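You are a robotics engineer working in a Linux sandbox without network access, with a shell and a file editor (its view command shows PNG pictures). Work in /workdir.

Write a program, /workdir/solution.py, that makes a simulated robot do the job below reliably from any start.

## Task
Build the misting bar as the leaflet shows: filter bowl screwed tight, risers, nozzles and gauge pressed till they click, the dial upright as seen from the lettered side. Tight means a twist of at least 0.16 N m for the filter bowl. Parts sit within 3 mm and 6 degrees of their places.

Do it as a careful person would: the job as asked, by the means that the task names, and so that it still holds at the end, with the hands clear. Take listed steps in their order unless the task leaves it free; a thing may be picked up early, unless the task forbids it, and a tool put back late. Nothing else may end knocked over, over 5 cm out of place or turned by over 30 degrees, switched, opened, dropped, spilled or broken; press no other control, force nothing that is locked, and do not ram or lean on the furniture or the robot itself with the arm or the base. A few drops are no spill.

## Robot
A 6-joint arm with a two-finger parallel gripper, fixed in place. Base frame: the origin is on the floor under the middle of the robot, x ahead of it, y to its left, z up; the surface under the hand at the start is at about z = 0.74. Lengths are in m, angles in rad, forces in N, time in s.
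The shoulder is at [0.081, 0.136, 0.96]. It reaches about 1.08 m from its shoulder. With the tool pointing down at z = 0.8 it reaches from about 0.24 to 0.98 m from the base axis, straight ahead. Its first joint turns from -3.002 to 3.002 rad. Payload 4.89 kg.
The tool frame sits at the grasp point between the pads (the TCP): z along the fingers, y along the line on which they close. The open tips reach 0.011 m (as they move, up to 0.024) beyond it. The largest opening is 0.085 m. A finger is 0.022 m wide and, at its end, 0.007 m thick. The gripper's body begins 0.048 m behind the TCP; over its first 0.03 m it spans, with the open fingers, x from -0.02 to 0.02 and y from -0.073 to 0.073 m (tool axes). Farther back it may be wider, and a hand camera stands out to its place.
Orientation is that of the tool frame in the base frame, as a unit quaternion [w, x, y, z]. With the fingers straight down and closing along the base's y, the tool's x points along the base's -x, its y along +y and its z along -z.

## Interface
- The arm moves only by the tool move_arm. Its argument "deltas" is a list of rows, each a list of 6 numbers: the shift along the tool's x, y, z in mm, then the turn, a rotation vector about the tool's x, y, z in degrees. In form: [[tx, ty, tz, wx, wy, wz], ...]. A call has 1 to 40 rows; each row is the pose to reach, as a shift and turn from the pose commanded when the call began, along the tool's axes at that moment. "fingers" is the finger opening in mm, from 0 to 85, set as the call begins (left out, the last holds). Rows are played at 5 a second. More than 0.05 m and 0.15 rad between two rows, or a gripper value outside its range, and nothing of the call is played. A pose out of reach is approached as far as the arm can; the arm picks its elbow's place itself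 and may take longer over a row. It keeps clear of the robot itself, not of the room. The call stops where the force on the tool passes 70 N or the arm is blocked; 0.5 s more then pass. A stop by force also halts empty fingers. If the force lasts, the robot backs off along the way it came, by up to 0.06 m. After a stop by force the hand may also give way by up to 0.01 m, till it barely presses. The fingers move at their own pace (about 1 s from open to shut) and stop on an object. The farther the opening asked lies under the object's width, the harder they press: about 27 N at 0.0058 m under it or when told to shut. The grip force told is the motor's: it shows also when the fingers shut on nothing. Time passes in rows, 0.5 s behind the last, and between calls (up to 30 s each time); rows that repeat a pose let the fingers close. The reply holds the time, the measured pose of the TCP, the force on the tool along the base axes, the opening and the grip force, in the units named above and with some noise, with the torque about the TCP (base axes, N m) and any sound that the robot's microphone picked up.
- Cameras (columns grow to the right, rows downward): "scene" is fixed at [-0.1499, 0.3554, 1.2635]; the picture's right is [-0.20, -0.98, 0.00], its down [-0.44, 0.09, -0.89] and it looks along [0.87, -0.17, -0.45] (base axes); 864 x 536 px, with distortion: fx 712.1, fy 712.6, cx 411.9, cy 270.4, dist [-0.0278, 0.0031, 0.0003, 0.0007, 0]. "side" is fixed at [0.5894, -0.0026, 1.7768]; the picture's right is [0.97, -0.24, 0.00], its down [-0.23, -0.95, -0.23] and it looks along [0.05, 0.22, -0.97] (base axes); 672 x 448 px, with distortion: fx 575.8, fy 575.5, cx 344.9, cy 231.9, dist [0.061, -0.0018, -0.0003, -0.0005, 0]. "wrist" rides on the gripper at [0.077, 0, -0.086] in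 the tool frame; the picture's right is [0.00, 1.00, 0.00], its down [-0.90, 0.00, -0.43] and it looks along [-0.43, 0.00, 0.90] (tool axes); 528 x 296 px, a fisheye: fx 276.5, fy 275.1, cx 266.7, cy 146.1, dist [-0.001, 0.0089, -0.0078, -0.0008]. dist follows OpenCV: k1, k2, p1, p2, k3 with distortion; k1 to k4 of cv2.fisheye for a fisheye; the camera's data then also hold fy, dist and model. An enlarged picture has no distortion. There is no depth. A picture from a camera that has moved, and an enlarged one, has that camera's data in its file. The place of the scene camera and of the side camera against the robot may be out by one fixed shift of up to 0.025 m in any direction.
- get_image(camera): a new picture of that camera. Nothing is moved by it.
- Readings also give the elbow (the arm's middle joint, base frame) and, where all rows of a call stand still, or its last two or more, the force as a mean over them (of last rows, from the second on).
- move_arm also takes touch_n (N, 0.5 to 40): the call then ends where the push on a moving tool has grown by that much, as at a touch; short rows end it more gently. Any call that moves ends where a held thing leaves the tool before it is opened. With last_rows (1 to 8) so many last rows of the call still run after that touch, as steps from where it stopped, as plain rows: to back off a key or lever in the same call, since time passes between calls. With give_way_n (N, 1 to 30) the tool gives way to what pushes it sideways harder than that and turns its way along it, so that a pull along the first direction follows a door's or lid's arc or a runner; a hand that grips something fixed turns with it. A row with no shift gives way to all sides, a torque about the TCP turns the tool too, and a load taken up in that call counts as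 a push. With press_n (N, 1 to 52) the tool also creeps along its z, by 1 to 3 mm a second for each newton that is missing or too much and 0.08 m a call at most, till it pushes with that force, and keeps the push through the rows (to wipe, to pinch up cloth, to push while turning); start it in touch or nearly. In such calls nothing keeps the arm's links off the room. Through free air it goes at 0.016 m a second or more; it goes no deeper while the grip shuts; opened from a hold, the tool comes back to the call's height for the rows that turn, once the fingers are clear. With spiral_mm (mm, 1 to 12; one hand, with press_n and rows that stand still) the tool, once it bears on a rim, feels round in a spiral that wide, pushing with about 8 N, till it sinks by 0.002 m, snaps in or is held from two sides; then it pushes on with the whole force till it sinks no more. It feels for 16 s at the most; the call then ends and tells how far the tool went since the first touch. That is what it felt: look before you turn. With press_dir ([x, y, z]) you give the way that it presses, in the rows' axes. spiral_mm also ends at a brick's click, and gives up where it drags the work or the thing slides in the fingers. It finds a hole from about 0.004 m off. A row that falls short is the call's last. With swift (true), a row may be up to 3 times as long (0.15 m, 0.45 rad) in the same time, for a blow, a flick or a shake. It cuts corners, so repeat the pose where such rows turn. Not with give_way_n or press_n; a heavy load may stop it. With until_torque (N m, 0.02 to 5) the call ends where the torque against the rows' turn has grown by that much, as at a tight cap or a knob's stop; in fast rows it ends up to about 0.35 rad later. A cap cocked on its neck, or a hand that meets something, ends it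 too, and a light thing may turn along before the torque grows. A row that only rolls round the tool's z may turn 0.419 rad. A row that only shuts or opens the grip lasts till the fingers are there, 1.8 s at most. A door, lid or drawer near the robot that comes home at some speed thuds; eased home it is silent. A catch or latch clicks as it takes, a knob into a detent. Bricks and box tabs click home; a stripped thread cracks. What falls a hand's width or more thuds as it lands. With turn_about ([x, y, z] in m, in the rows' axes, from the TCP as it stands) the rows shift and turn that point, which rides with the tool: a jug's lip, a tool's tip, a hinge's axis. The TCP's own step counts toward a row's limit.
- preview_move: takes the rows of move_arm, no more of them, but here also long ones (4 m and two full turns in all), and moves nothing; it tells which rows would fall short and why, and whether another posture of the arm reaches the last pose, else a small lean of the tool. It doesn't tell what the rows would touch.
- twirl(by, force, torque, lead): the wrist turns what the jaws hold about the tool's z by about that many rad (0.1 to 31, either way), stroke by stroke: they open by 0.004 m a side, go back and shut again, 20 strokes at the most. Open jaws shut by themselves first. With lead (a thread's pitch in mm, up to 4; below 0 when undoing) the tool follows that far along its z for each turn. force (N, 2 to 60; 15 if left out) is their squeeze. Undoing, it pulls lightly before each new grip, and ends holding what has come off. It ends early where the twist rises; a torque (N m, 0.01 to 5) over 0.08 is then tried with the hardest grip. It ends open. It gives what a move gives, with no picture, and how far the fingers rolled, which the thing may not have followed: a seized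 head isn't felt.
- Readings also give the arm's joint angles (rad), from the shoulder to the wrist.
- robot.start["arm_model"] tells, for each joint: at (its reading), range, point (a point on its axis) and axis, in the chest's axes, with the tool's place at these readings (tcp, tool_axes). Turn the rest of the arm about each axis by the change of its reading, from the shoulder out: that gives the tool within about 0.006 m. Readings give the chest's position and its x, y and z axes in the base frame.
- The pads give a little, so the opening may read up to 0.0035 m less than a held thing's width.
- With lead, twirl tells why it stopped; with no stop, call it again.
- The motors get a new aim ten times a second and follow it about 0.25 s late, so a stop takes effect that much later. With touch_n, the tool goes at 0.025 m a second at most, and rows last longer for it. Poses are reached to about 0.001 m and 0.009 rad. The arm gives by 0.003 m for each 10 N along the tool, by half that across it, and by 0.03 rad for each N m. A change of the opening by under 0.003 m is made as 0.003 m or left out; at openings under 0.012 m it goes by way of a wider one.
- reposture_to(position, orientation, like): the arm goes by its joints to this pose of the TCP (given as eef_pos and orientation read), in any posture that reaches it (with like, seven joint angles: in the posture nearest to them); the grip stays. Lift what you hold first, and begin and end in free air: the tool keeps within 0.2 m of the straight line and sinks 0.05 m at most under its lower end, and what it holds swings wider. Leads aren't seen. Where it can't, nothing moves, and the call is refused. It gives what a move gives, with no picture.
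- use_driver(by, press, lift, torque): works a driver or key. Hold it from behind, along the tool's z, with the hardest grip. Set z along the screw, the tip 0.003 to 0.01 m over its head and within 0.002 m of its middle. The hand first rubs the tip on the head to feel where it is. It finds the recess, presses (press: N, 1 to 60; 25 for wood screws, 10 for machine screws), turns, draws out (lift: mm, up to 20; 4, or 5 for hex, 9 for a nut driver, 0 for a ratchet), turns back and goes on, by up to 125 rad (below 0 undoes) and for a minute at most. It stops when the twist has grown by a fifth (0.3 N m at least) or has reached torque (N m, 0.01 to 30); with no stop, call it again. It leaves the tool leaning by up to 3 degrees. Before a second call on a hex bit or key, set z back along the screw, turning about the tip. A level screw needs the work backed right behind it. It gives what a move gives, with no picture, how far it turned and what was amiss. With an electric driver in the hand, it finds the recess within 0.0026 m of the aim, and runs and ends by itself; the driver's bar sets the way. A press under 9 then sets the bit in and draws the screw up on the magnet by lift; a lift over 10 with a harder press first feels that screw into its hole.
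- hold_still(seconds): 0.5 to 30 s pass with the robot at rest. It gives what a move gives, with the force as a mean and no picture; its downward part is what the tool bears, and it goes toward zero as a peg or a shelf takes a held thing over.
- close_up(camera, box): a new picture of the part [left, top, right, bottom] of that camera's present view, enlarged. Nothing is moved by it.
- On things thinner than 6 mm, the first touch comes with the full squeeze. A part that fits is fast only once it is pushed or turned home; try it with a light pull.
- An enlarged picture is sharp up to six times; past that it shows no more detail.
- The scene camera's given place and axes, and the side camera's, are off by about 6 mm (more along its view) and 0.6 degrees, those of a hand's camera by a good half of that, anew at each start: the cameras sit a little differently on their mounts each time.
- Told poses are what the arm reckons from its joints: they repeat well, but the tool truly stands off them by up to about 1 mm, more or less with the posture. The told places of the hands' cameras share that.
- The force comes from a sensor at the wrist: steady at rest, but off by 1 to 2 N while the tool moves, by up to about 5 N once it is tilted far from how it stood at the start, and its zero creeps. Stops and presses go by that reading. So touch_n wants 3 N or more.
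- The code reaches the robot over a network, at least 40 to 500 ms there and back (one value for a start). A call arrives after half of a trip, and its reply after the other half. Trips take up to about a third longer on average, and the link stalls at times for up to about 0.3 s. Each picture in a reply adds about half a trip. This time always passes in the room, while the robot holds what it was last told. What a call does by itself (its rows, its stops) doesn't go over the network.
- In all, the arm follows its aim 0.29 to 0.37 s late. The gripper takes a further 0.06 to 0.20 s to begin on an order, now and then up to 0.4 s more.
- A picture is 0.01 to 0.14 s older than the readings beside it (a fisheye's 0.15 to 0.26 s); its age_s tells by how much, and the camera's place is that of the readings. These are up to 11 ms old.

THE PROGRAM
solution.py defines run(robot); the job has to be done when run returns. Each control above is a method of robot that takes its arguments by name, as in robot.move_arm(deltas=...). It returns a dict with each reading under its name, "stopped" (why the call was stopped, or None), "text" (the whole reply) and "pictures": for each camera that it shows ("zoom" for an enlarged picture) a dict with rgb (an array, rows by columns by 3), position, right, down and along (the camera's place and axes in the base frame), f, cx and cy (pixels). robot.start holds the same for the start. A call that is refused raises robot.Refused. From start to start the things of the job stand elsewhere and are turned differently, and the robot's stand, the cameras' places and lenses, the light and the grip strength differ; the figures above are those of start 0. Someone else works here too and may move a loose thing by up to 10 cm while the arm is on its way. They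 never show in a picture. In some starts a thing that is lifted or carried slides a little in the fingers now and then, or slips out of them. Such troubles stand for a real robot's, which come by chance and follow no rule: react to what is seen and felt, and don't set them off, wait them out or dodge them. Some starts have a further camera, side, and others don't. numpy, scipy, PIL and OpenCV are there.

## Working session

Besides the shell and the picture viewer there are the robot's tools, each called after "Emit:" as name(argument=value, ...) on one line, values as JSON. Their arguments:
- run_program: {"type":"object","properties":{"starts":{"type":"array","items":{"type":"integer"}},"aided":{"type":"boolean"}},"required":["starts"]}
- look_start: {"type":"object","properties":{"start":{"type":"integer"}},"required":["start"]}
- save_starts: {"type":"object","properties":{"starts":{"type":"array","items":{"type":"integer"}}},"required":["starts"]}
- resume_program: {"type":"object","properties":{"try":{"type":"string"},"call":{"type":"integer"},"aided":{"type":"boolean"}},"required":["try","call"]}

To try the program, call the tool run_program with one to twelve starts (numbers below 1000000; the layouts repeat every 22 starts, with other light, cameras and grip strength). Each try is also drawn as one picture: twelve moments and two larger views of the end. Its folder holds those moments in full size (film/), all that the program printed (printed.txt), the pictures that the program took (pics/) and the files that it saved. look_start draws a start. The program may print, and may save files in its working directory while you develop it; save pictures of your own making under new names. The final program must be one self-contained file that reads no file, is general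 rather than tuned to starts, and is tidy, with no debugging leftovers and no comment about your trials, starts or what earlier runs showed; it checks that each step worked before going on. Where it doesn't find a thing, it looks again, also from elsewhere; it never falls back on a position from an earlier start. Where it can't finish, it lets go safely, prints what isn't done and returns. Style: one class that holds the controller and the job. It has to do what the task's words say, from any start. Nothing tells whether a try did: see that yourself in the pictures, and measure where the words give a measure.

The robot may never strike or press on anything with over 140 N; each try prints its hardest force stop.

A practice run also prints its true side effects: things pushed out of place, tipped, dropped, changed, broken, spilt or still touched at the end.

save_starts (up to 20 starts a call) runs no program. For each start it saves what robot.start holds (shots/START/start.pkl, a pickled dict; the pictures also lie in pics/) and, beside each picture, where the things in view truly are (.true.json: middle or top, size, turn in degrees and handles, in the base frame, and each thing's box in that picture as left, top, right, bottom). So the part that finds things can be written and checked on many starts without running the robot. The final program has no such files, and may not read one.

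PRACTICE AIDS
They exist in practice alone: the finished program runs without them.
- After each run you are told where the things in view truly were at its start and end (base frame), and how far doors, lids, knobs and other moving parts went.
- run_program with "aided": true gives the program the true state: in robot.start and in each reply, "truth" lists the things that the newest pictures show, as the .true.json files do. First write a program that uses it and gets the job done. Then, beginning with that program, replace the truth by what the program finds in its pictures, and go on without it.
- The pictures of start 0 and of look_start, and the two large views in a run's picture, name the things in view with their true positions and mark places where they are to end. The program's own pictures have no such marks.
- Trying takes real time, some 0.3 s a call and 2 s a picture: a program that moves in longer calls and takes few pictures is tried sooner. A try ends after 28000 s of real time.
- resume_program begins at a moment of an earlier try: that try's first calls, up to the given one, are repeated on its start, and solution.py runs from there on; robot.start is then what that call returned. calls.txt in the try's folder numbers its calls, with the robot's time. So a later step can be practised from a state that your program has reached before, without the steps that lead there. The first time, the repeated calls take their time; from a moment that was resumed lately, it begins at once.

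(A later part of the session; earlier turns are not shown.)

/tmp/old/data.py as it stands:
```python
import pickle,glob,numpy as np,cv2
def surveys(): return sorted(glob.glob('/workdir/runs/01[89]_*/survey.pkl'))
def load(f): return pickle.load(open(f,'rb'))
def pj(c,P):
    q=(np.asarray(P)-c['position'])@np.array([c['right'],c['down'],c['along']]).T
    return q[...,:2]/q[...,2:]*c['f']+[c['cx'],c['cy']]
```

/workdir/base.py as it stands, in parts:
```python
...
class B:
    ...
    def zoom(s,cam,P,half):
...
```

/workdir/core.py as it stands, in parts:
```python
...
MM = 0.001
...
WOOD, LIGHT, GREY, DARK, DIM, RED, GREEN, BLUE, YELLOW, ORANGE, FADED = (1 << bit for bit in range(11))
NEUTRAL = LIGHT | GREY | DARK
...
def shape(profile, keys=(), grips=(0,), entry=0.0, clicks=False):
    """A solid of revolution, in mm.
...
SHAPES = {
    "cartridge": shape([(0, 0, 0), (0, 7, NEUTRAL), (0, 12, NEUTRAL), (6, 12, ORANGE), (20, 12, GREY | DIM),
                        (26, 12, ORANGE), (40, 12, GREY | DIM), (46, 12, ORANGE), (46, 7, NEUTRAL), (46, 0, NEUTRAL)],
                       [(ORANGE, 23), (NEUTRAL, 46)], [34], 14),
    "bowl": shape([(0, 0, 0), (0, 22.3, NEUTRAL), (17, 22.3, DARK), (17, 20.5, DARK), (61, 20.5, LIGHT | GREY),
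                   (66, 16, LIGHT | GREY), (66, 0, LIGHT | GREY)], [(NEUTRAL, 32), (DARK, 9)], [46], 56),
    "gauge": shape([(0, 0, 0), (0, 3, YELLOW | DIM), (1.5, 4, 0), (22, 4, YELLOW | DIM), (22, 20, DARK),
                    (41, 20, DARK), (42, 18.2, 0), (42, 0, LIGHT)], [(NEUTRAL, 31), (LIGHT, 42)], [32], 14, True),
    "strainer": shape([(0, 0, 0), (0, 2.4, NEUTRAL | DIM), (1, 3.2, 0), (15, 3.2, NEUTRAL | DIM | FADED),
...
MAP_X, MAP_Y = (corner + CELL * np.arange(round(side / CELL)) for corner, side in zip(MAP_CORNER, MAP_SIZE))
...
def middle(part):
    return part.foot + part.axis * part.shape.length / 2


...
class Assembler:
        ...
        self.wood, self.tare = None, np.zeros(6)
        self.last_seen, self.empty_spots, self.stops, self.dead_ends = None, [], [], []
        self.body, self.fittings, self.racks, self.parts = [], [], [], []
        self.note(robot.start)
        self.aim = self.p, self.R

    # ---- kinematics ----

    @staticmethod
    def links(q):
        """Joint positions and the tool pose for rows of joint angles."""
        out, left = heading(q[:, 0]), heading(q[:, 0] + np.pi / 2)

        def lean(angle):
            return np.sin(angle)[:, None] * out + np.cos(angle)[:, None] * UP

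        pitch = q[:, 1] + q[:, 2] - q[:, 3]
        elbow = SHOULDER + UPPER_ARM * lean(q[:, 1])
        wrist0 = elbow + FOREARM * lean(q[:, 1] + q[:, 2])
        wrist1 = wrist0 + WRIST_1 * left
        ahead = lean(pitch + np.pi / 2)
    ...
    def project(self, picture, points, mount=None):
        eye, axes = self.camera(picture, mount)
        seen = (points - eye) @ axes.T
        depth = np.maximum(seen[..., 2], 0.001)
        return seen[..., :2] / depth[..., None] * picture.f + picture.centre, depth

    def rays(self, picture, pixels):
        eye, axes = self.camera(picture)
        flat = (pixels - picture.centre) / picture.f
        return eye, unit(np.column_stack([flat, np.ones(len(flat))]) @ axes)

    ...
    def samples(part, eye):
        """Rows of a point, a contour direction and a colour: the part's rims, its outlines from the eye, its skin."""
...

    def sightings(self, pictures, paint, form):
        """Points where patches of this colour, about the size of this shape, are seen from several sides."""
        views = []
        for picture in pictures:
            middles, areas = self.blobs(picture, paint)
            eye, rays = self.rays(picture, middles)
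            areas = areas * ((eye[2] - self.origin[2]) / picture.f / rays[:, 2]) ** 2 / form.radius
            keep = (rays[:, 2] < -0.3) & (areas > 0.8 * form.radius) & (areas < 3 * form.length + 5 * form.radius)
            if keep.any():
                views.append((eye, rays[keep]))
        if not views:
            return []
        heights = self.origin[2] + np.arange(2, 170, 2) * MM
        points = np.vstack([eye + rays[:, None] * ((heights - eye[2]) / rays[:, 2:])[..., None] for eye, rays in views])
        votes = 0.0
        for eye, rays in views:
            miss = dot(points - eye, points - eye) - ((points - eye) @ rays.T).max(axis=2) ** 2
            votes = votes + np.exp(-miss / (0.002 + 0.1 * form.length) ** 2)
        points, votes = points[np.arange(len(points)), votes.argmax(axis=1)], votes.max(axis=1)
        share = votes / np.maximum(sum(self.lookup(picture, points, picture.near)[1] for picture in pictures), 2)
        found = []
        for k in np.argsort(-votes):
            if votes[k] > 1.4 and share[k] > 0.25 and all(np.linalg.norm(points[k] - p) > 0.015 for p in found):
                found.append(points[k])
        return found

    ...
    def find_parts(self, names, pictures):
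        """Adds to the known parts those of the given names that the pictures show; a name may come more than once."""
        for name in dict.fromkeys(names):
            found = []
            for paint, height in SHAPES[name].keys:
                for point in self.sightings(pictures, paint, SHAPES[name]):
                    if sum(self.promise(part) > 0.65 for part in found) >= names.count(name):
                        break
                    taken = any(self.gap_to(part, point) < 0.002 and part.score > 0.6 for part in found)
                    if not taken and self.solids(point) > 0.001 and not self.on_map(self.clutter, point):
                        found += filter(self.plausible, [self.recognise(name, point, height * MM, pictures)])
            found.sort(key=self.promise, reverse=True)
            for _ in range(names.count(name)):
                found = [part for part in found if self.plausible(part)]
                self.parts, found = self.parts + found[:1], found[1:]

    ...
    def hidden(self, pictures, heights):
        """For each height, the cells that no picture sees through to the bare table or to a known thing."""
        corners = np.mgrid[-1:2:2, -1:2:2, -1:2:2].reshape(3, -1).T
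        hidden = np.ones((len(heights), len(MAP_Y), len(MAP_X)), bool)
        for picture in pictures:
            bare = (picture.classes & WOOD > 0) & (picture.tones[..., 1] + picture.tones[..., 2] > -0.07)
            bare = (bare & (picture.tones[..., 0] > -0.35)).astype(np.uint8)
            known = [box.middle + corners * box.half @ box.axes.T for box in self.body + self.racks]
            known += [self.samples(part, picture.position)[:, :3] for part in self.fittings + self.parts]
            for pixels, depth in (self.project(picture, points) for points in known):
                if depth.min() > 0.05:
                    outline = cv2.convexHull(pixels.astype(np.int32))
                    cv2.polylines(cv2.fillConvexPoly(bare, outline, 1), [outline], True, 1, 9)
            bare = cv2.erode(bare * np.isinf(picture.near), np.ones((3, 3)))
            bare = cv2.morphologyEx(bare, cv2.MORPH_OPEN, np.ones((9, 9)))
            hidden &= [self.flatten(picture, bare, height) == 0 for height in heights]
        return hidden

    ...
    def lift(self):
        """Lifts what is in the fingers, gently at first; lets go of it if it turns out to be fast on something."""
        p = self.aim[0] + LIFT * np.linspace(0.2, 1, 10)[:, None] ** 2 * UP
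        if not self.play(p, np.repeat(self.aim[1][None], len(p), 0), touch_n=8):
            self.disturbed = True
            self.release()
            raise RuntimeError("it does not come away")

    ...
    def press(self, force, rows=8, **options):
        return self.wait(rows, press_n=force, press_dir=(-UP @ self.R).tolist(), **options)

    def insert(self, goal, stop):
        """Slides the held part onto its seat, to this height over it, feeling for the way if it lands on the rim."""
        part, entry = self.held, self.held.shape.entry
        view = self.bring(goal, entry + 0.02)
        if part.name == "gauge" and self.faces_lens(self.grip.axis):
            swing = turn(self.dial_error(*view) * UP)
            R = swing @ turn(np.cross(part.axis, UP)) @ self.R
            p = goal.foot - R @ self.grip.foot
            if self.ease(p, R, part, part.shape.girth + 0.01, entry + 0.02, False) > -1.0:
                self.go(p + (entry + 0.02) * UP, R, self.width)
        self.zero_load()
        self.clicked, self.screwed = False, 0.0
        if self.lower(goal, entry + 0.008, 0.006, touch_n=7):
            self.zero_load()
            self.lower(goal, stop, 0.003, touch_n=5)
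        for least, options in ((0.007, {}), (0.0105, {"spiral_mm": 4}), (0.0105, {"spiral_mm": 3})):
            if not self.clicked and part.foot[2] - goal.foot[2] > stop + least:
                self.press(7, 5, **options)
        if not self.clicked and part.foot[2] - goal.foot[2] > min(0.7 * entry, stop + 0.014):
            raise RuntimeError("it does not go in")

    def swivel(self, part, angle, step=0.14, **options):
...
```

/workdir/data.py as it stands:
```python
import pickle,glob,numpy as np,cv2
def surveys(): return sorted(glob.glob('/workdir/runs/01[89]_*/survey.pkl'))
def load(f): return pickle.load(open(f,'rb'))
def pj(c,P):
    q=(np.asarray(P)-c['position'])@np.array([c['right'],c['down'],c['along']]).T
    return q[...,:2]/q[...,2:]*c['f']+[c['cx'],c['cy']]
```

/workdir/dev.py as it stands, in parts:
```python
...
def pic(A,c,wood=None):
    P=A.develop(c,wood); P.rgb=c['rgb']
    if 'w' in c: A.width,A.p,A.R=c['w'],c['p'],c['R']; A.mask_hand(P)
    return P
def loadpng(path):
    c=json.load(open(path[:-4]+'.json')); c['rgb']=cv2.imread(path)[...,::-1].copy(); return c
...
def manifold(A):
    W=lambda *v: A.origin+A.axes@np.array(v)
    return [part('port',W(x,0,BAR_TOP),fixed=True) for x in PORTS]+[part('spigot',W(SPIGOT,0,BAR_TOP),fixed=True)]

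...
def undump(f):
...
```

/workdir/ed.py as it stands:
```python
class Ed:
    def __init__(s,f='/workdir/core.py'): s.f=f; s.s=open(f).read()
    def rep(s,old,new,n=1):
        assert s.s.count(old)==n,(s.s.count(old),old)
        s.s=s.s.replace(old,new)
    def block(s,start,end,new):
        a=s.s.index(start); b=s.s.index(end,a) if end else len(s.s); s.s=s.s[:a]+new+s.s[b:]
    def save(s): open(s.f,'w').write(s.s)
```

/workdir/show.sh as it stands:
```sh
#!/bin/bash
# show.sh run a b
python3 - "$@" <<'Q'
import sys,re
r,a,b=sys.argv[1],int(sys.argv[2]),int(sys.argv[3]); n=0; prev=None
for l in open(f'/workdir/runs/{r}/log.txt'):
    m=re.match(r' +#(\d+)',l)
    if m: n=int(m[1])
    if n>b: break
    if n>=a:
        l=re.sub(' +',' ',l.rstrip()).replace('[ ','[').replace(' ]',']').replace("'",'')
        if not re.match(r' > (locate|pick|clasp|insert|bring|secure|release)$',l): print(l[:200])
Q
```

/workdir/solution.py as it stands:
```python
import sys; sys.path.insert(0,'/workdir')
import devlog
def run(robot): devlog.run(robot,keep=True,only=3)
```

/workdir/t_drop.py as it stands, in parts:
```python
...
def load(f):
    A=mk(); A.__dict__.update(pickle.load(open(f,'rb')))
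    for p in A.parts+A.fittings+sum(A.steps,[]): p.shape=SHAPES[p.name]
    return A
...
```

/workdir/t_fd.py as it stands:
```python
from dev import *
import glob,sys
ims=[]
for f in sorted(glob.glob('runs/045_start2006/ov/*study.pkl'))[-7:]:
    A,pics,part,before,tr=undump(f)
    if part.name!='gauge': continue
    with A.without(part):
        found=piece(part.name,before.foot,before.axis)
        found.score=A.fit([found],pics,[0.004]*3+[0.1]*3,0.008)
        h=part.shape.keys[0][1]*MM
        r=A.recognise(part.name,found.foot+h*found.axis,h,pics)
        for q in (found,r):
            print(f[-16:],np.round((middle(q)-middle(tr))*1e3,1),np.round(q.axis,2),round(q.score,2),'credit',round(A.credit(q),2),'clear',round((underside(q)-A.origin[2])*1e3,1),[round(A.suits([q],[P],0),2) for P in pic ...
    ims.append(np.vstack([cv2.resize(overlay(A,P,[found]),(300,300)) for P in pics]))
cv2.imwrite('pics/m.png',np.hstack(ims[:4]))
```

```bash
cd /workdir; export OMP_NUM_THREADS=1; python3 - <<'P'
from ed import Ed
e=Ed()
e.rep('''    "gauge": shape([(0, 0, 0), (0, 3, YELLOW | DIM), (1.5, 4, 0), (22, 4, YELLOW | DIM), (22, 20, DARK),
                    (41, 20, DARK), (42, 18.2, 0), (42, 0, LIGHT)], [(NEUTRAL, 31), (LIGHT, 42)], [32], 14, True),''',
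'''    "gauge": shape([(0, 0, 0), (0, 3, 0), (1.5, 4, 0), (22, 4, YELLOW | DIM), (22, 20, DARK | GREY),
                    (41, 20, DARK | DIM), (42, 18.2, 0), (42, 0, LIGHT)],
                   [(NEUTRAL, 31), (LIGHT, 42), (YELLOW, 14)], [32], 14, True),''')
e.rep('''    @staticmethod
    def blobs(picture, paint):
        """Middles and areas, in pixels, of the patches of the given colours."""
        mask = ((picture.classes & paint > 0) & np.isinf(picture.near)).astype(np.uint8)
''','''    def covered(self, picture, boxes, parts):
        """The pixels in which these things appear, with a margin."""
        corners = np.mgrid[-1:2:2, -1:2:2, -1:2:2].reshape(3, -1).T
        hulls = [box.middle + corners * box.half @ box.axes.T for box in boxes]
        hulls += [self.samples(part, picture.position)[:, :3] for part in parts]
        mask = np.zeros(picture.near.shape, np.uint8)
        for pixels, depth in (self.project(picture, points) for points in hulls):
            if depth.min() > 0.05:
                outline = cv2.convexHull(pixels.astype(np.int32))
                cv2.polylines(cv2.fillConvexPoly(mask, outline, 1), [outline], True, 1, 9)
        return mask > 0

    def blobs(self, picture, paint):
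        """Middles and areas, in pixels, of the patches of the given colours; dark ones are parted from the manifold."""
        mask = (picture.classes & paint > 0) & np.isinf(picture.near)
        mask = (mask & ~self.covered(picture, self.body, []) if paint & DARK else mask).astype(np.uint8)
''')
e.block('''        corners = np.mgrid[-1:2:2, -1:2:2, -1:2:2].reshape(3, -1).T
        hidden = np.ones''','''            bare = cv2.morphologyEx(bare, cv2.MORPH_OPEN, np.ones((9, 9)))''','''        hidden = np.ones((len(heights), len(MAP_Y), len(MAP_X)), bool)
        for picture in pictures:
            bare = (picture.classes & WOOD > 0) & (picture.tones[..., 1] + picture.tones[..., 2] > -0.07)
            bare &= picture.tones[..., 0] > -0.35
            bare |= self.covered(picture, self.body + self.racks, self.fittings + self.parts)
            bare = cv2.erode((bare & np.isinf(picture.near)).astype(np.uint8), np.ones((3, 3)))
''')
e.rep('''    def sightings(self, pictures, paint, form):
        """Points where patches of this colour, about the size of this shape, are seen from several sides."""
        views = []
''','''    def sightings(self, pictures, paint, form, height):
        """Points where patches of this colour, the size of the shape at this height, are seen from several sides."""
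        radius, views = form.bands[2, np.searchsorted(form.bands[0], height) - 1], []
''')
e.rep('''rays[:, 2]) ** 2 / form.radius
            keep = (rays[:, 2] < -0.3) & (areas > 0.8 * form.radius) & (areas < 3 * form.length + 5 * form.radius)''','''rays[:, 2]) ** 2 / radius
            keep = (rays[:, 2] < -0.3) & (areas > 0.8 * radius) & (areas < 3 * form.length + 5 * radius)''')
e.rep("self.sightings(pictures, paint, SHAPES[name]):","self.sightings(pictures, paint, SHAPES[name], height * MM):")
e.rep('''        for least, options in ((0.007, {}), (0.0105, {"spiral_mm": 4}), (0.0105, {"spiral_mm": 3})):
            if not self.clicked and part.foot[2] - goal.foot[2] > stop + least:
                self.press(7, 5, **options)
        if not self.clicked and part.foot[2] - goal.foot[2] > min(0.7 * entry, stop + 0.014):
            raise RuntimeError("it does not go in")
''','''        entered = min(0.7 * entry, stop + 0.014)
        for least, options in ((0.007, {}), (0.0105, {"spiral_mm": 4}), (0.0105, {"spiral_mm": 3})):
            if not self.clicked and part.foot[2] - goal.foot[2] > min(stop + least, entered):
                self.press(7, 5, **options)
        if not self.clicked and part.foot[2] - goal.foot[2] > entered:
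            self.lift()
            raise RuntimeError("it does not go in")
''')
e.save()
P
cat > t_fd3.py <<'P'
from dev import *
import glob,sys,pickle
A,pics,part,before,tr=undump('runs/045_start2006/ov/0153_study.pkl')
A.parts=[p for p in A.parts if p.name!='gauge']
fs=sorted(glob.glob('runs/044_start2006/pics/*zoom.png'))
for a,b in ((157,163),(189,211)):
  for drop in (None,2):
    Ps=[pic(A,loadpng(f),A.wood) for f in fs if a<=int(f[-12:-9])<=b] 
    keys=SHAPES['gauge'].keys
    if drop: SHAPES['gauge'].keys=keys[:2]
    n=len(A.parts); t=time.time(); A.find_parts(['gauge'],Ps); SHAPES['gauge'].keys=keys
    print(len(Ps),[(np.round(middle(p),3),np.round(p.axis,2),round(p.score,2)) for p in A.parts[n:]],round(time.time()-t,1)); A.parts=A.parts[:n]
P
python3 t_fd3.py; sed -i 's/^cv2.imwrite.*//' t_fd.py; python3 t_fd.py | cut -c1-150 | awk 'NR%2'; sed -n 1,30p t_det.py
```

```text
v/0141_study.pkl [ 39.8 -76.2  17.1] [0.03 0.   1.  ] 0.03 credit 0.0 clear 17.3 [np.float64(0.04), np.float64(0.03)]
v/0153_study.pkl [-0.7  1.3 -0.5] [-0. -0. -1.] 0.82 credit 0.82 clear -0.3 [np.float64(0.7), np.float64(0.85)]
v/0165_study.pkl [-0.7  1.5 -0.6] [-0. -0. -1.] 0.81 credit 0.81 clear -0.3 [np.float64(0.68), np.float64(0.86)]
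v/0177_study.pkl [-0.7  1.1 -0.6] [-0.01 -0.   -1.  ] 0.82 credit 0.82 clear -0.4 [np.float64(0.7), np.float64(0.86)]
v/0189_study.pkl [-0.5  1.1 -1.1] [ 0.  0. -1.] 0.85 credit 0.85 clear -0.8 [np.float64(0.8), np.float64(0.85)]
v/0201_study.pkl [-0.4  1.2 -0.5] [-0. -0. -1.] 0.83 credit 0.83 clear -0.3 [np.float64(0.74), np.float64(0.86)]
v/0213_study.pkl [-0.2  1.4 -0.4] [-0.01 -0.01 -1.  ] 0.85 credit 0.85 clear -0.2 [np.float64(0.77), np.float64(0.86)]
from dev import *
import sys,pickle
ims=[]
for i in map(int,sys.argv[1:]):
    A,P,d=scene(i); t=time.time(); A.find_racks(P); A.find_clutter(P); A.find_parts(KIT,P); t1=time.time(); A.map_obstacles(P)
    print(i,'racks',len(A.racks),round(A.table_end,3),round(A.table_front,3),round(t1-t),round(time.time()-t1),len(A.parts))
    T=[p for p in map(truth_part,d['truth']) if p]; out=[]
    for p in A.parts:
        tr=min([q for q in T if q.name==p.name],key=lambda q:np.linalg.norm(middle(q)-middle(p)),default=None)
        e=np.linalg.norm(middle(tr)-middle(p))*1e3 if tr else 999; an=np.degrees(np.arccos(np.clip(tr.axis@p.axis,-1,1))) if tr else 0
        if e>3.5 or an>8 or p.score<0.6: out.append(f'{p.name} {p.score:.2f} {e:.1f}mm {an:.0f}d;')
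    print('   ',*out)
    H=((A.distances<0)*np.arange(1,len(A.distances)+1)[:,None,None]).max(0)
    im=cv2.resize(cv2.applyColorMap((H*5).astype(np.uint8),cv2.COLORMAP_JET),None,fx=2,fy=2,interpolation=cv2.INTER_NEAREST)
    for p in A.parts:
        u=[tuple(np.rint((((x-A.origin)@A.axes)[:2]-MAP_CORNER)/CELL).astype(int).tolist()) for x in (p.foot,p.foot+p.axis*p.shape.length)]
        cv2.line(im,u[0],u[1],(255,255,255),int(p.shape.radius*2/CELL))
    cv2.imwrite(f'pics/h{i}.png',im[::-1])
    A.robot=None; pickle.dump(A,open(f'/tmp/A{i}.pkl','wb'))Traceback (most recent call last):
  File "/workdir/t_fd3.py", line 11, in <module>
    n=len(A.parts); t=time.time(); A.find_parts(['gauge'],Ps); SHAPES['gauge'].keys=keys
                                   ~~~~~~~~~~~~^^^^^^^^^^^^^^
  File "/workdir/core.py", line 866, in find_parts
    if not taken and self.solids(point) > 0.001 and not self.on_map(self.clutter, point):
                                                        ~~~~~~~~~~~^^^^^^^^^^^^^^^^^^^^^
  File "/workdir/core.py", line 878, in on_map
    return layer[row, column]
           ~~~~~^^^^^^^^^^^^^
TypeError: 'NoneType' object is not subscriptable
```

```bash
cd /workdir; export OMP_NUM_THREADS=1; sed -i "s#^A.parts=\[p for p in A.parts if p.name!='gauge'\]#A.parts=[p for p in A.parts if p.name!='gauge']; A.clutter=pickle.load(open('runs/045_start2006/ck_123.pkl','rb'))['clutter']#" t_fd3.py; python3 t_fd3.py; python3 -c "
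import data; print(len(data.surveys()))"; (timeout 550 python3 t_det.py 0 2 4 6 8 10 12 14 16 18 20 > /tmp/d0.txt 2>&1 & timeout 550 python3 t_det.py 1 3 5 7 9 11 13 15 17 19 21 > /tmp/d1.txt 2>&1; wait); cat /tmp/d0.txt /tmp/d1.txt
```

```text
4 [(array([0.124, 0.699, 0.761]), array([ 0.  , -0.01,  1.  ]), np.float64(0.83))] 1.6
4 [(array([0.124, 0.699, 0.761]), array([ 0.  , -0.01,  1.  ]), np.float64(0.83))] 0.9
11 [(array([0.538, 0.659, 0.76 ]), array([ 0., -0., -1.]), np.float64(0.81))] 1.5
11 [(array([0.538, 0.659, 0.76 ]), array([ 0., -0., -1.]), np.float64(0.81))] 1.4
12
0 racks 2 0.363 -0.267 30 1 15
    yellow nozzle 0.94 3.8mm 5d; bowl 0.62 4.4mm 2d;
2 racks 2 0.363 -0.267 19 1 15
   
4 racks 2 0.363 -0.267 28 1 15
   
6 racks 2 0.363 -0.267 55 1 15
    red riser 0.76 3.5mm 0d; cartridge 0.59 2.3mm 1d;
8 racks 2 0.36 -0.267 27 1 15
    bowl 0.61 4.8mm 3d;
10 racks 2 0.363 -0.267 14 1 15
   
Traceback (most recent call last):
  File "/workdir/t_det.py", line 5, in <module>
    A,P,d=scene(i); t=time.time(); A.find_racks(P); A.find_clutter(P); A.find_parts(KIT,P); t1=time.time(); A.map_obstacles(P)
          ~~~~~^^^
  File "/workdir/dev.py", line 62, in scene
    f=data.surveys()[i]; d=data.load(f); A=mk(d['start']); A.mount,o,ax=pickle.load(open('/workdir/reg.pkl','rb'))[f]; A.place_manifold(o,ax)
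      ~~~~~~~~~~~~~~^^^
IndexError: list index out of range
1 racks 2 0.363 -0.267 42 1 15
   
3 racks 2 0.363 -0.267 35 1 15
    blue nozzle 0.82 6.1mm 179d;
5 racks 2 0.363 -0.267 20 1 15
   
7 racks 2 0.363 -0.267 16 1 15
    green nozzle 0.58 2.4mm 5d; strainer 0.76 2.8mm 11d;
9 racks 2 0.363 -0.267 19 1 15
   
11 racks 2 0.36 -0.267 46 1 15
    yellow riser 0.86 4.8mm 1d; bowl 0.59 2.5mm 5d; strainer 0.80 1.0mm 9d;
Traceback (most recent call last):
  File "/workdir/t_det.py", line 5, in <module>
    A,P,d=scene(i); t=time.time(); A.find_racks(P); A.find_clutter(P); A.find_parts(KIT,P); t1=time.time(); A.map_obstacles(P)
          ~~~~~^^^
  File "/workdir/dev.py", line 62, in scene
    f=data.surveys()[i]; d=data.load(f); A=mk(d['start']); A.mount,o,ax=pickle.load(open('/workdir/reg.pkl','rb'))[f]; A.place_manifold(o,ax)
      ~~~~~~~~~~~~~~^^^
IndexError: list index out of range
```

```bash
cd /workdir; printf '%s\n' "import sys; sys.path.insert(0,'/workdir')" "import devlog" "def run(robot): devlog.run(robot,ck='/workdir/runs/045_start2006/ck_123.pkl',keep=True,only=1)" > solution.py
```

```text
(no output)
```

Emit:
resume_program(try="045_start2006", call=123, aided=true)

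```text
start 2006: the program ran to its end; ended at 658 s after 194 calls; force stops 0; side effects: none; picture: runs/046_start2006/film.png
truly, at the start (base frame, m): nozzle strainer middle [0.35, 0.511, 0.752], turned 172.0 degrees; nozzle strainer middle [0.668, 0.778, 0.752], turned 33.0 degrees; nozzle strainer middle [0.423, 0.513, 0.752], turned -143.0 degrees; nozzle strainer middle [0.653, 0.537, 0.752], turned -73.0 degrees; filter cartridge middle [0.666, 0.684, 0.763], turned -119.0 degrees; blue riser middle [0.258, 0.6, 0.799], turned 0.0 degrees; blue mist nozzle middle [0.202, 0.527, 0.751], turned -5.0 degrees; red riser middle [0.154, 0.6, 0.784], turned 0.0 degrees; red mist nozzle middle [0.182, 0.699, 0.751], turned -80.0 degrees; green riser middle [0.206, 0.6, 0.807], turned 0.0 degrees; green mist nozzle middle [0.446, 0.653, 0.751], turned -34.0 degrees; yellow riser middle [0.31, 0.6, 0.792], turned 0.0 degrees; yellow mist nozzle middle [0.146, 0.771, 0.751], turned 109.0 degrees; pressure gauge middle [0.124, 0.698, 0.761], turned 134.0 degrees; filter bowl middle [0.615, 0.857, 0.762], turned 9.0 degrees; pumice jug middle [0.009, 0.606, 0.803], turned -90.0 degrees
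truly, at the end (base frame, m): nozzle strainer middle [0.35, 0.511, 0.752], turned 172.0 degrees; nozzle strainer middle [0.668, 0.778, 0.752], turned 33.0 degrees; nozzle strainer middle [0.423, 0.513, 0.752], turned -143.0 degrees; nozzle strainer middle [0.653, 0.537, 0.752], turned -73.0 degrees; filter cartridge middle [0.565, 0.731, 0.809], turned -110.0 degrees; blue riser middle [0.258, 0.6, 0.799], turned 0.0 degrees; blue mist nozzle middle [0.202, 0.527, 0.751], turned -5.0 degrees; red riser middle [0.154, 0.6, 0.784], turned 0.0 degrees; red mist nozzle middle [0.182, 0.699, 0.751], turned -80.0 degrees; green riser middle [0.206, 0.6, 0.807], turned 0.0 degrees; green mist nozzle middle [0.446, 0.653, 0.751], turned -34.0 degrees; yellow riser middle [0.31, 0.6, 0.792], turned 0.0 degrees; yellow mist nozzle middle [0.146, 0.771, 0.751], turned 109.0 degrees; pressure gauge middle [0.502, 0.738, 0.802], turned -122.0 degrees; filter bowl middle [0.566, 0.731, 0.809], turned -147.0 degrees; pumice jug middle [0.009, 0.606, 0.803], turned -90.0 degrees
gauge: the fingers did not close on it
gauge: it is not where it was
gauge: it slipped out of the fingers
gauge: it is not where it was
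gauge: the fingers did not close on it
gauge: the fingers did not close on it
gauge: the fingers did not close on it
calls 317 pics 76 clock 658 real 412 cpu 45
```

```bash
cd /workdir; ./show.sh 046_start2006 149 400 | cut -c1-200 | head -170
```

```text
 #150 t336 n7 {fingers: 85.0} [-337.5 46.5 86.2] F [1.2 1.3 0.5] Tz 0.14 w 85.3
 #152 t337 n3 {fingers: 85.0} [-338. 91.1 105.4] F [1. 0.3 0.4] Tz 0.03 w 85.3
 study gauge foot[-342.9 47.3 42.1] ax[-0.01 -0. -1.] sc0.80 err[-0.5 1.4 -0.2] 0d
 plan merit -0.01 phi -135 tilt 45 open 54 VIA gauge foot[-124.9 -179.2 35.4] ax[-0.37 -0.83 -0.41] sc0.00 0.2s
 #154 t339 n3 {fingers: 54.0} [-332.5 47.2 85.9] F [0.2 0.8 1.] Tz 0.1 w 54.0
 #155 t342 n12 {touch_n: 6.0} [-332.5 46.9 26.2] F [1.8 1.7 0.5] Tz 0.21 w 54.0
 #156 t344 n1 {fingers: 0.0} [-332.4 47. 26.5] F [1.8 1.9 0.4] Tz 0.23 w 40.0
 #157 t347 n10 {touch_n: 8.0} [-332.8 46.8 61.3] F [1.6 0.8 -0.2] Tz 0.09 w 40.0
 > lay_down
 #158 t353 n24 [-129.6 -196.7 63.7] F [-0.2 1. 0.3] Tz 0.06 w 39.6
 grip gauge foot[-124.6 -178.8 60.7] ax[-0.37 -0.83 -0.41] sc0.80 was err[-0.7 0.1 -0.2] 74d moved [0. 0. 0.] phi -135.2 err[-0.7 0.1 -0.2] 74d | still 0.73 best 0.74 err[0. 0.9 -0.1] 74d
 #160 t357 n15 {touch_n: 3.0} [-129.1 -196.9 37.9] F [0. 0.4 1.3] Tz 0.02 w 39.6 STOP 15: touch
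 #161 t358 n1 {fingers: 50.0} [-129.1 -196.9 37.9] F [0.1 0.4 1.] Tz 0.02 w 50.4
 #162 t360 n4 [-129.6 -197.4 97.9] F [1. 0.4 0.3] Tz -0.03 w 50.4
 plan merit 0.75 phi 105 tilt 9 open 54 VIA gauge foot[-123.4 -175.8 20.] ax[-0.41 -0.91 0.] sc0.00 0.3s
 #163 t367 n30 {fingers: 85.0} [-136.9 -206.9 91.2] F [-0.9 0.7 0.7] Tz -0.02 w 85.3
 #165 t368 n3 {fingers: 85.0} [-178. -188.6 111.5] F [0.3 -0.2 0.2] Tz 0.0 w 85.3
 study gauge foot[-118.1 -168.8 20.3] ax[-0.39 -0.92 0.] sc0.67 err[-0.5 0.4 0.] 90d
 plan merit 0.49 phi 45 tilt 45 open 54 0.1s
 #167 t372 n10 {fingers: 85.0} [-133.6 -204.7 86.6] F [-0.6 0.6 1.6] Tz -0.1 w 85.3
 #169 t373 n3 {fingers: 85.0} [-175.1 -186.6 106.2] F [-0.3 0.2 0.7] Tz -0.07 w 85.3
 study gauge foot[-118.1 -168.8 20.3] ax[-0.39 -0.92 -0.] sc0.52 err[-0.4 0.3 -0.] 90d
 plan merit 0.52 phi 45 tilt 45 open 54 0.1s
 #171 t376 n3 {fingers: 54.0} [-133.1 -204.9 86.3] F [-0.7 0.8 0.5] Tz -0.12 w 54.5
 #172 t379 n12 {touch_n: 6.0} [-133.4 -204.5 26.9] F [-0.2 0.5 0.7] Tz -0.04 w 54.5
 #173 t381 n1 {fingers: 0.0} [-133.5 -204.6 27.1] F [-0.5 0.5 1.1] Tz -0.06 w 39.6
 #174 t384 n10 {touch_n: 8.0} [-133.5 -204.5 62.] F [-1. 0.8 0.2] Tz -0.14 w 39.6
 #175 t386 n28 [-101.4 -171.4 156.6] F [-1.6 0.2 0.8] Tz -0.16 w 3.2 STOP 7: the held thing left the tool {heard: thud}
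 ! bring it slipped out of the fingers
 ! insert it slipped out of the fingers
 > back_off
 #176 t389 n13 {fingers: 85.0} [-63.7 -52.7 229.6] F [-0.9 1.2 0.] Tz -0.05 w 85.3
 #178 t395 n23 {fingers: 85.0} [1. -83. 214.] F [-0.4 0.2 0.] Tz -0.02 w 85.3
 register 0.51
REMEASURE [-0.1 0. 0.] -0.04 truth (array([1.2, -1.]), 0.0, np.float64(0.12)) 9
 #180 t398 n9 {fingers: 85.0} [-49.9 -270.9 207.6] F [0.2 0.8 0.4] Tz 0.04 w 85.3
 #182 t403 n22 {fingers: 85.0} [-39.8 -103.7 229.] F [-0.7 0.9 0.5] Tz 0.03 w 85.3
 #184 t407 n18 {fingers: 85.0} [-162.7 -69.8 212.6] F [-0.5 0.8 1.1] Tz -0.01 w 85.3
 #186 t409 n5 {fingers: 85.0} [-70.6 -121.1 237.] F [-0.5 0.5 0.4] Tz 0.02 w 85.3
 > take_stock
 #188 t416 n5 {fingers: 85.0} [17.6 -126.4 335.5] F [-0.6 1. -0.5] Tz -0.01 w 85.3
 #190 t420 n18 {fingers: 85.0} [192.2 -86.4 330.8] F [-1. 0.6 0.6] Tz -0.08 w 85.3
 #192 t422 n8 {fingers: 85.0} [82. -22.3 329.7] F [-0.5 0.6 -0.1] Tz -0.03 w 85.3
 #194 t425 n10 {fingers: 85.0} [152. -201.5 293.9] F [-0.6 0.9 -0.2] Tz -0.07 w 85.3
 #196 t431 n23 {fingers: 85.0} [-103.9 -8.2 331.2] F [-0.5 0. 0.9] Tz 0.03 w 85.3
 #198 t433 n7 {fingers: 85.0} [-45.6 22.6 354.8] F [-0.8 0.4 1.1] Tz -0.01 w 85.3
 #200 t438 n23 {fingers: 85.0} [73.7 -182.6 284.6] F [0.4 1.3 -0.1] Tz 0.14 w 85.3
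 #202 t441 n8 {fingers: 85.0} [-216.4 -201.9 284.4] F [-0.1 0.5 0.5] Tz 0.0 w 85.3
 #204 t444 n9 {fingers: 85.0} [-266.9 81.2 357.] F [-0.1 0.2 0.1] Tz -0.01 w 85.3
 #206 t447 n14 {fingers: 85.0} [-279.8 -66.3 356.9] F [-0.2 1. -0.3] Tz 0.04 w 85.3
 #208 t449 n4 {fingers: 85.0} [-357.1 -51.2 342.7] F [-0.4 0.2 -0.8] Tz 0.01 w 85.3
 > take_stock
 plan None 2.2s
 #211 t459 n3 {fingers: 85.0} [-394.9 -29.2 362.5] F [-0.4 -0.2 0.2] Tz 0.01 w 85.3
 study gauge foot[-568.1 -102.6 18.8] ax[0.09 -0.99 -0.06] sc0.45 err[-520.5 66.1 2.2] 67d
 ! pick it is not where it was
 > back_off
 #213 t462 n12 {fingers: 85.0} [-434.4 -220.3 176.8] F [0.6 0.7 0.9] Tz 0.08 w 85.3
 #215 t470 n35 {fingers: 85.0} [-416.6 -189.2 176.5] F [0.7 1. 1.1] Tz 0.13 w 85.3
 #217 t475 n23 {fingers: 85.0} [-444.1 -103.2 281.4] F [0.3 0.6 0.1] Tz 0.05 w 85.3
 #219 t478 n10 {fingers: 85.0} [-448.8 -123.8 284.] F [0.6 0.4 0.4] Tz 0.03 w 85.3
 > take_stock
 #221 t485 n13 {fingers: 85.0} [41. -181.9 307.3] F [-0.4 1.4 0.4] Tz 0.03 w 85.3
 #223 t488 n13 {fingers: 85.0} [192.2 -85.9 331.2] F [-0.3 0. -0.2] Tz -0.05 w 85.3
 #225 t490 n8 {fingers: 85.0} [81.9 -22.6 330.5] F [-1.4 -0.1 0.2] Tz 0.0 w 85.3
 #227 t493 n10 {fingers: 85.0} [152. -201.3 293.] F [-0.6 0.3 0.8] Tz -0.06 w 85.3
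 #229 t499 n23 {fingers: 85.0} [-104. -8.2 331.1] F [-0.5 0.6 0.9] Tz -0.05 w 85.3
 #231 t501 n6 {fingers: 85.0} [-45.5 22.4 355.] F [-1.4 0.5 0.2] Tz -0.03 w 85.3
 #233 t506 n23 {fingers: 85.0} [74.2 -182.6 285.3] F [0.6 0.7 0.4] Tz 0.09 w 85.3
 #235 t509 n8 {fingers: 85.0} [-216. -201.9 284.9] F [0.7 1.2 1.] Tz 0.12 w 85.3
 #237 t511 n9 {fingers: 85.0} [-267. 80.8 356.7] F [0.1 0. 0.6] Tz -0.02 w 85.3
 #239 t515 n14 {fingers: 85.0} [-280.7 -66.7 357.1] F [-0.6 0.9 0.7] Tz 0.05 w 85.3
 #241 t517 n4 {fingers: 85.0} [-357. -52.1 342.9] F [-1. 0.1 1.3] Tz 0.01 w 85.3
 > take_stock
 plan merit 0.23 phi 60 tilt 30 open 54 0.1s
 #243 t528 n12 {fingers: 85.0} [-60.9 -195.3 94.1] F [-1.6 0.6 1.7] Tz -0.09 w 85.3
 #245 t529 n3 {fingers: 85.0} [-62.9 -151.7 114.1] F [-1.1 0.3 0.9] Tz -0.04 w 85.3
 study gauge foot[-73.5 -218.2 20.3] ax[0.55 0.83 0.] sc0.42 err[-16.1 -11.1 5.] 86d
 plan merit 0.21 phi 60 tilt 33 open 54 0.1s
 #247 t534 n19 {fingers: 85.0} [-50.5 -190.7 94.6] F [0.6 0.8 0.8] Tz 0.05 w 85.3
 #249 t536 n3 {fingers: 85.0} [-13.9 -214.5 114.8] F [-0.8 0.4 0.8] Tz 0.06 w 85.3
 study gauge foot[-20.1 -179. 20.3] ax[-0.93 -0.36 0.] sc0.52 err[6.1 3.1 5.] 121d
 plan merit 0.31 phi 45 tilt 45 open 54 0.1s
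 #251 t543 n25 {fingers: 85.0} [-60.4 -194.2 91.7] F [-1.4 -0.3 1.7] Tz -0.02 w 85.3
 #253 t544 n3 {fingers: 85.0} [-76.3 -152.4 111.4] F [-1.3 0. 1.6] Tz -0.04 w 85.3
 study gauge foot[-25.1 -180.6 18.9] ax[-0.93 -0.32 0.16] sc0.53 err[1.1 2.2 6.8] 116d
 plan merit 0.56 phi 45 tilt 38 open 54 0.1s
 #255 t546 n4 {fingers: 54.0} [-61.2 -195.5 93.5] F [-1.3 -0.3 1.4] Tz -0.07 w 54.5
 #256 t550 n13 {touch_n: 6.0} [-61.2 -195.3 33.7] F [-0.8 0.2 1.6] Tz -0.07 w 54.5
 #257 t552 n1 {fingers: 0.0} [-61.3 -195.4 33.9] F [-0.9 -0.2 1.4] Tz -0.04 w 42.8
 #258 t553 n2 [-61.3 -195.4 33.9] F [-0.6 -0.3 1.5] Tz -0.01 w 42.8
 #259 t554 n1 {fingers: 54.0} [-61.3 -195.4 33.8] F [-1. 0. 1.7] Tz -0.05 w 54.0
 ! clasp the fingers did not close on it
 ! pick the fingers did not close on it
 > back_off
 #260 t555 n4 [-61.2 -195.5 93.6] F [-1.7 -0.1 1.4] Tz -0.11 w 54.0
 plan merit 0.58 phi 45 tilt 38 open 54 0.1s
 #261 t557 n2 {fingers: 85.0} [-61.2 -195.5 93.6] F [-1.6 0.1 1.2] Tz -0.11 w 84.8
 #263 t558 n3 {fingers: 85.0} [-73.1 -153.6 113.] F [-0.8 -0.3 1.] Tz -0.05 w 84.8
 study gauge foot[-25.3 -181.3 16.2] ax[-0.92 -0.33 0.24] sc0.50 err[1.2 1.5 5.8] 111d
 plan merit 0.60 phi 45 tilt 34 open 54 0.1s
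 #265 t560 n3 {fingers: 54.0} [-59.7 -196.4 93.8] F [-1.4 0.3 1.5] Tz -0.12 w 54.0
 #266 t564 n12 {touch_n: 6.0} [-59.4 -196.1 34.1] F [-0.9 -0.3 1.7] Tz -0.02 w 54.0
 #267 t566 n1 {fingers: 0.0} [-59.6 -196.2 34.1] F [-1. 0. 3.5] Tz -0.07 w 42.0
 #268 t569 n10 {touch_n: 8.0} [-59.6 -195.1 68.2] F [-1.3 0.2 -0.2] Tz -0.12 w 41.6
 #269 t573 n18 [68.6 -8. 112.] F [-0.4 -0.6 0.4] Tz -0.02 w 41.6
 grip gauge foot[70.7 0.6 71.5] ax[0. 0. 1.] sc0.50 was err[-0.8 -6.5 0.2] 24d moved [0. 0. 0.] phi 45.1 err[-0.8 -6.5 0.2] 24d | still 0.85 best 0.88 err[-0.1 -6.5 -2.8] 25d
 dial 123.4
 #271 t575 n2 {touch_n: 7.0} [68.4 -8. 100.7] F [-0.9 0.1 1.5] Tz -0.09 w 41.6
 #272 t577 n7 {touch_n: 5.0} [68.5 -7.8 82.7] F [-0.9 1.8 1.5] Tz -0.08 w 41.6
 > set_dial
 grip gauge foot[70.6 1.2 42.3] ax[0. -0.01 1.] sc0.50 was err[-0.9 -7.1 -0.] 27d moved [0. 0. 0.] phi 45.1 err[-0.9 -7.1 -0.] 27d | still 0.80 best 0.87 err[-0.3 -7.7 -3.4] 28d
 dial 121.7
 #274 t579 n1 {fingers: 50.0} [68.3 -8.5 82.2] F [-0.9 0.4 1.7] Tz -0.1 w 49.6
 #275 t581 n5 [68.3 -8.6 142.] F [-1.3 0.4 -0.1] Tz -0.14 w 50.0
 > grip_to_turn
 #276 t585 n15 {fingers: 52.0} [68.6 2.3 139.9] F [-1.1 0.1 1.6] Tz 0.03 w 52.8
 #277 t588 n13 {touch_n: 6.0} [69. 2.2 79.8] F [-1.1 0.8 1.4] Tz 0.02 w 52.8
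 #278 t590 n1 {fingers: 0.0} [68.8 2.3 80.2] F [-1.5 0.8 1.9] Tz 0.03 w 42.8
 #279 t591 n2 [68.8 2.3 80.2] F [-0.9 0.9 2.] Tz 0.01 w 42.8
 #280 t592 n1 {fingers: 52.0} [68.8 2.3 80.2] F [-1.2 0.4 1.7] Tz 0.04 w 52.0
 ! clasp the fingers did not close on it
 ! grip_to_turn the fingers did not close on it
 ! set_dial the fingers did not close on it
 ! secure the fingers did not close on it
 > back_off
 #281 t594 n5 [68.7 2.1 139.2] F [-1. 0.8 0.3] Tz -0.02 w 52.4
 #282 t600 n24 {fingers: 85.0} [-63.4 -52.9 229.5] F [-0.9 1.1 0.3] Tz -0.06 w 85.3
 #284 t605 n23 {fingers: 85.0} [0.9 -83.2 214.4] F [-0.9 0.6 0.4] Tz -0.04 w 85.3
 register 0.47
REMEASURE [0.2 0. 0.] 0.01 truth (array([1.1, -1.]), 0.0, np.float64(0.12)) 11
 > set_dial
 #286 t607 n6 {fingers: 85.0} [93.7 -40.2 157.1] F [-0.8 0.1 0.5] Tz -0.06 w 85.3
 #288 t609 n3 {fingers: 85.0} [132.4 -17.3 177.1] F [-1.4 0.4 0.] Tz -0.04 w 85.3
 study gauge foot[69.6 8.2 43.6] ax[-0. -0.13 0.99] sc0.55 err[-1.9 -1.8 2.1] 29d
 dial 112.9
 > grip_to_turn
 #290 t612 n6 {fingers: 52.0} [69.1 2.4 140.] F [-0.7 0.5 1.2] Tz 0.03 w 52.4
 #291 t615 n13 {touch_n: 6.0} [69. 2. 79.9] F [-1.3 0.3 1.7] Tz 0.02 w 52.4
 #292 t617 n1 {fingers: 0.0} [69.1 1.9 80.2] F [-1. -0.1 3.8] Tz 0.03 w 42.8
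 #293 t618 n2 [69.1 1.9 80.2] F [-1.1 -0.5 3.6] Tz 0.04 w 42.8
 #294 t619 n1 {fingers: 52.0} [68.8 1.9 79.7] F [-0.8 0.5 1.2] Tz -0.01 w 52.4
 ! clasp the fingers did not close on it
 ! grip_to_turn the fingers did not close on it
 ! set_dial the fingers did not close on it
 ! secure the fingers did not close on it
 > back_off
 #295 t620 n4 [69.1 2.1 139.5] F [-0.5 0.2 1.] Tz -0.01 w 52.4
DONE gauge 620s
 #296 t624 n16 {fingers: 85.0} [17.4 -126.2 335.6] F [-0.2 0.7 0.4] Tz -0.03 w 85.3
 #298 t629 n18 {fingers: 85.0} [192.3 -85.2 331.1] F [-1.5 0.3 1.] Tz -0.11 w 85.3
 #300 t631 n8 {fingers: 85.0} [81.8 -21.7 329.8] F [-0.4 -0.1 0.7] Tz -0.01 w 85.3
 #302 t634 n10 {fingers: 85.0} [153. -200.7 293.6] F [-1.2 0.6 1.7] Tz -0.07 w 85.3
 #304 t640 n23 {fingers: 85.0} [-104.2 -8.5 330.8] F [-0.6 0.4 0.9] Tz 0.02 w 85.3
 #306 t642 n7 {fingers: 85.0} [-45.3 22.6 354.9] F [-1.3 -0.3 0.5] Tz -0.02 w 85.3
 #308 t647 n23 {fingers: 85.0} [73.7 -182.8 284.7] F [0.4 1.2 0.8] Tz 0.16 w 85.3
 #310 t650 n8 {fingers: 85.0} [-216.1 -202.6 284.1] F [0. 1.3 1.2] Tz 0.09 w 85.3
 #312 t653 n9 {fingers: 85.0} [-267.4 80.6 357.2] F [-0.1 0. 0.5] Tz 0.01 w 85.3
 #314 t656 n14 {fingers: 85.0} [-280.2 -67.2 357.] F [0.6 1.2 0.2] Tz 0.0 w 85.3
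 #316 t658 n4 {fingers: 85.0} [-357.6 -52.3 342.5] F [-0.9 -0.1 0.6] Tz -0.02 w 85.3
 > take_stock
CHECKPOINT 317
```

```bash
cd /workdir; python3 - <<'P'
import cv2,numpy as np,glob
fs=[f for f in sorted(glob.glob('runs/046_start2006/ov/*.jpg')) if int(f.split('/')[-1][:4])>=159]
fs=[f for f in fs if int(f.split('/')[-1][:4]) in (164,168,170,244,246,248,250,252,254,270,273,287)]
ims=[cv2.putText(cv2.resize(cv2.imread(f),(330,330)),f.split('/')[-1][:4],(5,20),0,0.7,(255,255,255),2) for f in fs]
while len(ims)%4: ims.append(0*ims[0])
cv2.imwrite('pics/m.png',np.vstack([np.hstack(ims[i:i+4]) for i in range(0,len(ims),4)]))
import pickle
for n in ('0170_study','0254_study','0270_grip','0289_study'):
    d=pickle.load(open(f'runs/046_start2006/ov/{n}.pkl','rb')); print([t for t in d['truth'] if 'gauge' in t['name']])
P
```

```text
[{'name': 'pressure gauge', 'centre': [0.305, 0.542, 0.76], 'size': [0.04, 0.04, 0.042], 'yaw': 157.0, 'tilt': 90, 'foot_top_z': [0.733, 0.787]}]
[{'name': 'pressure gauge', 'centre': [0.385, 0.541, 0.755], 'size': [0.04, 0.04, 0.042], 'yaw': -28.0, 'tilt': 52, 'foot_top_z': [0.721, 0.789]}]
[{'name': 'pressure gauge', 'centre': [0.502, 0.738, 0.832], 'size': [0.04, 0.04, 0.042], 'yaw': -125.0, 'tilt': 24, 'foot_top_z': [0.802, 0.863]}]
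[{'name': 'pressure gauge', 'centre': [0.502, 0.738, 0.802], 'size': [0.04, 0.04, 0.042], 'yaw': -121.0, 'tilt': 35, 'foot_top_z': [0.772, 0.832]}]
```

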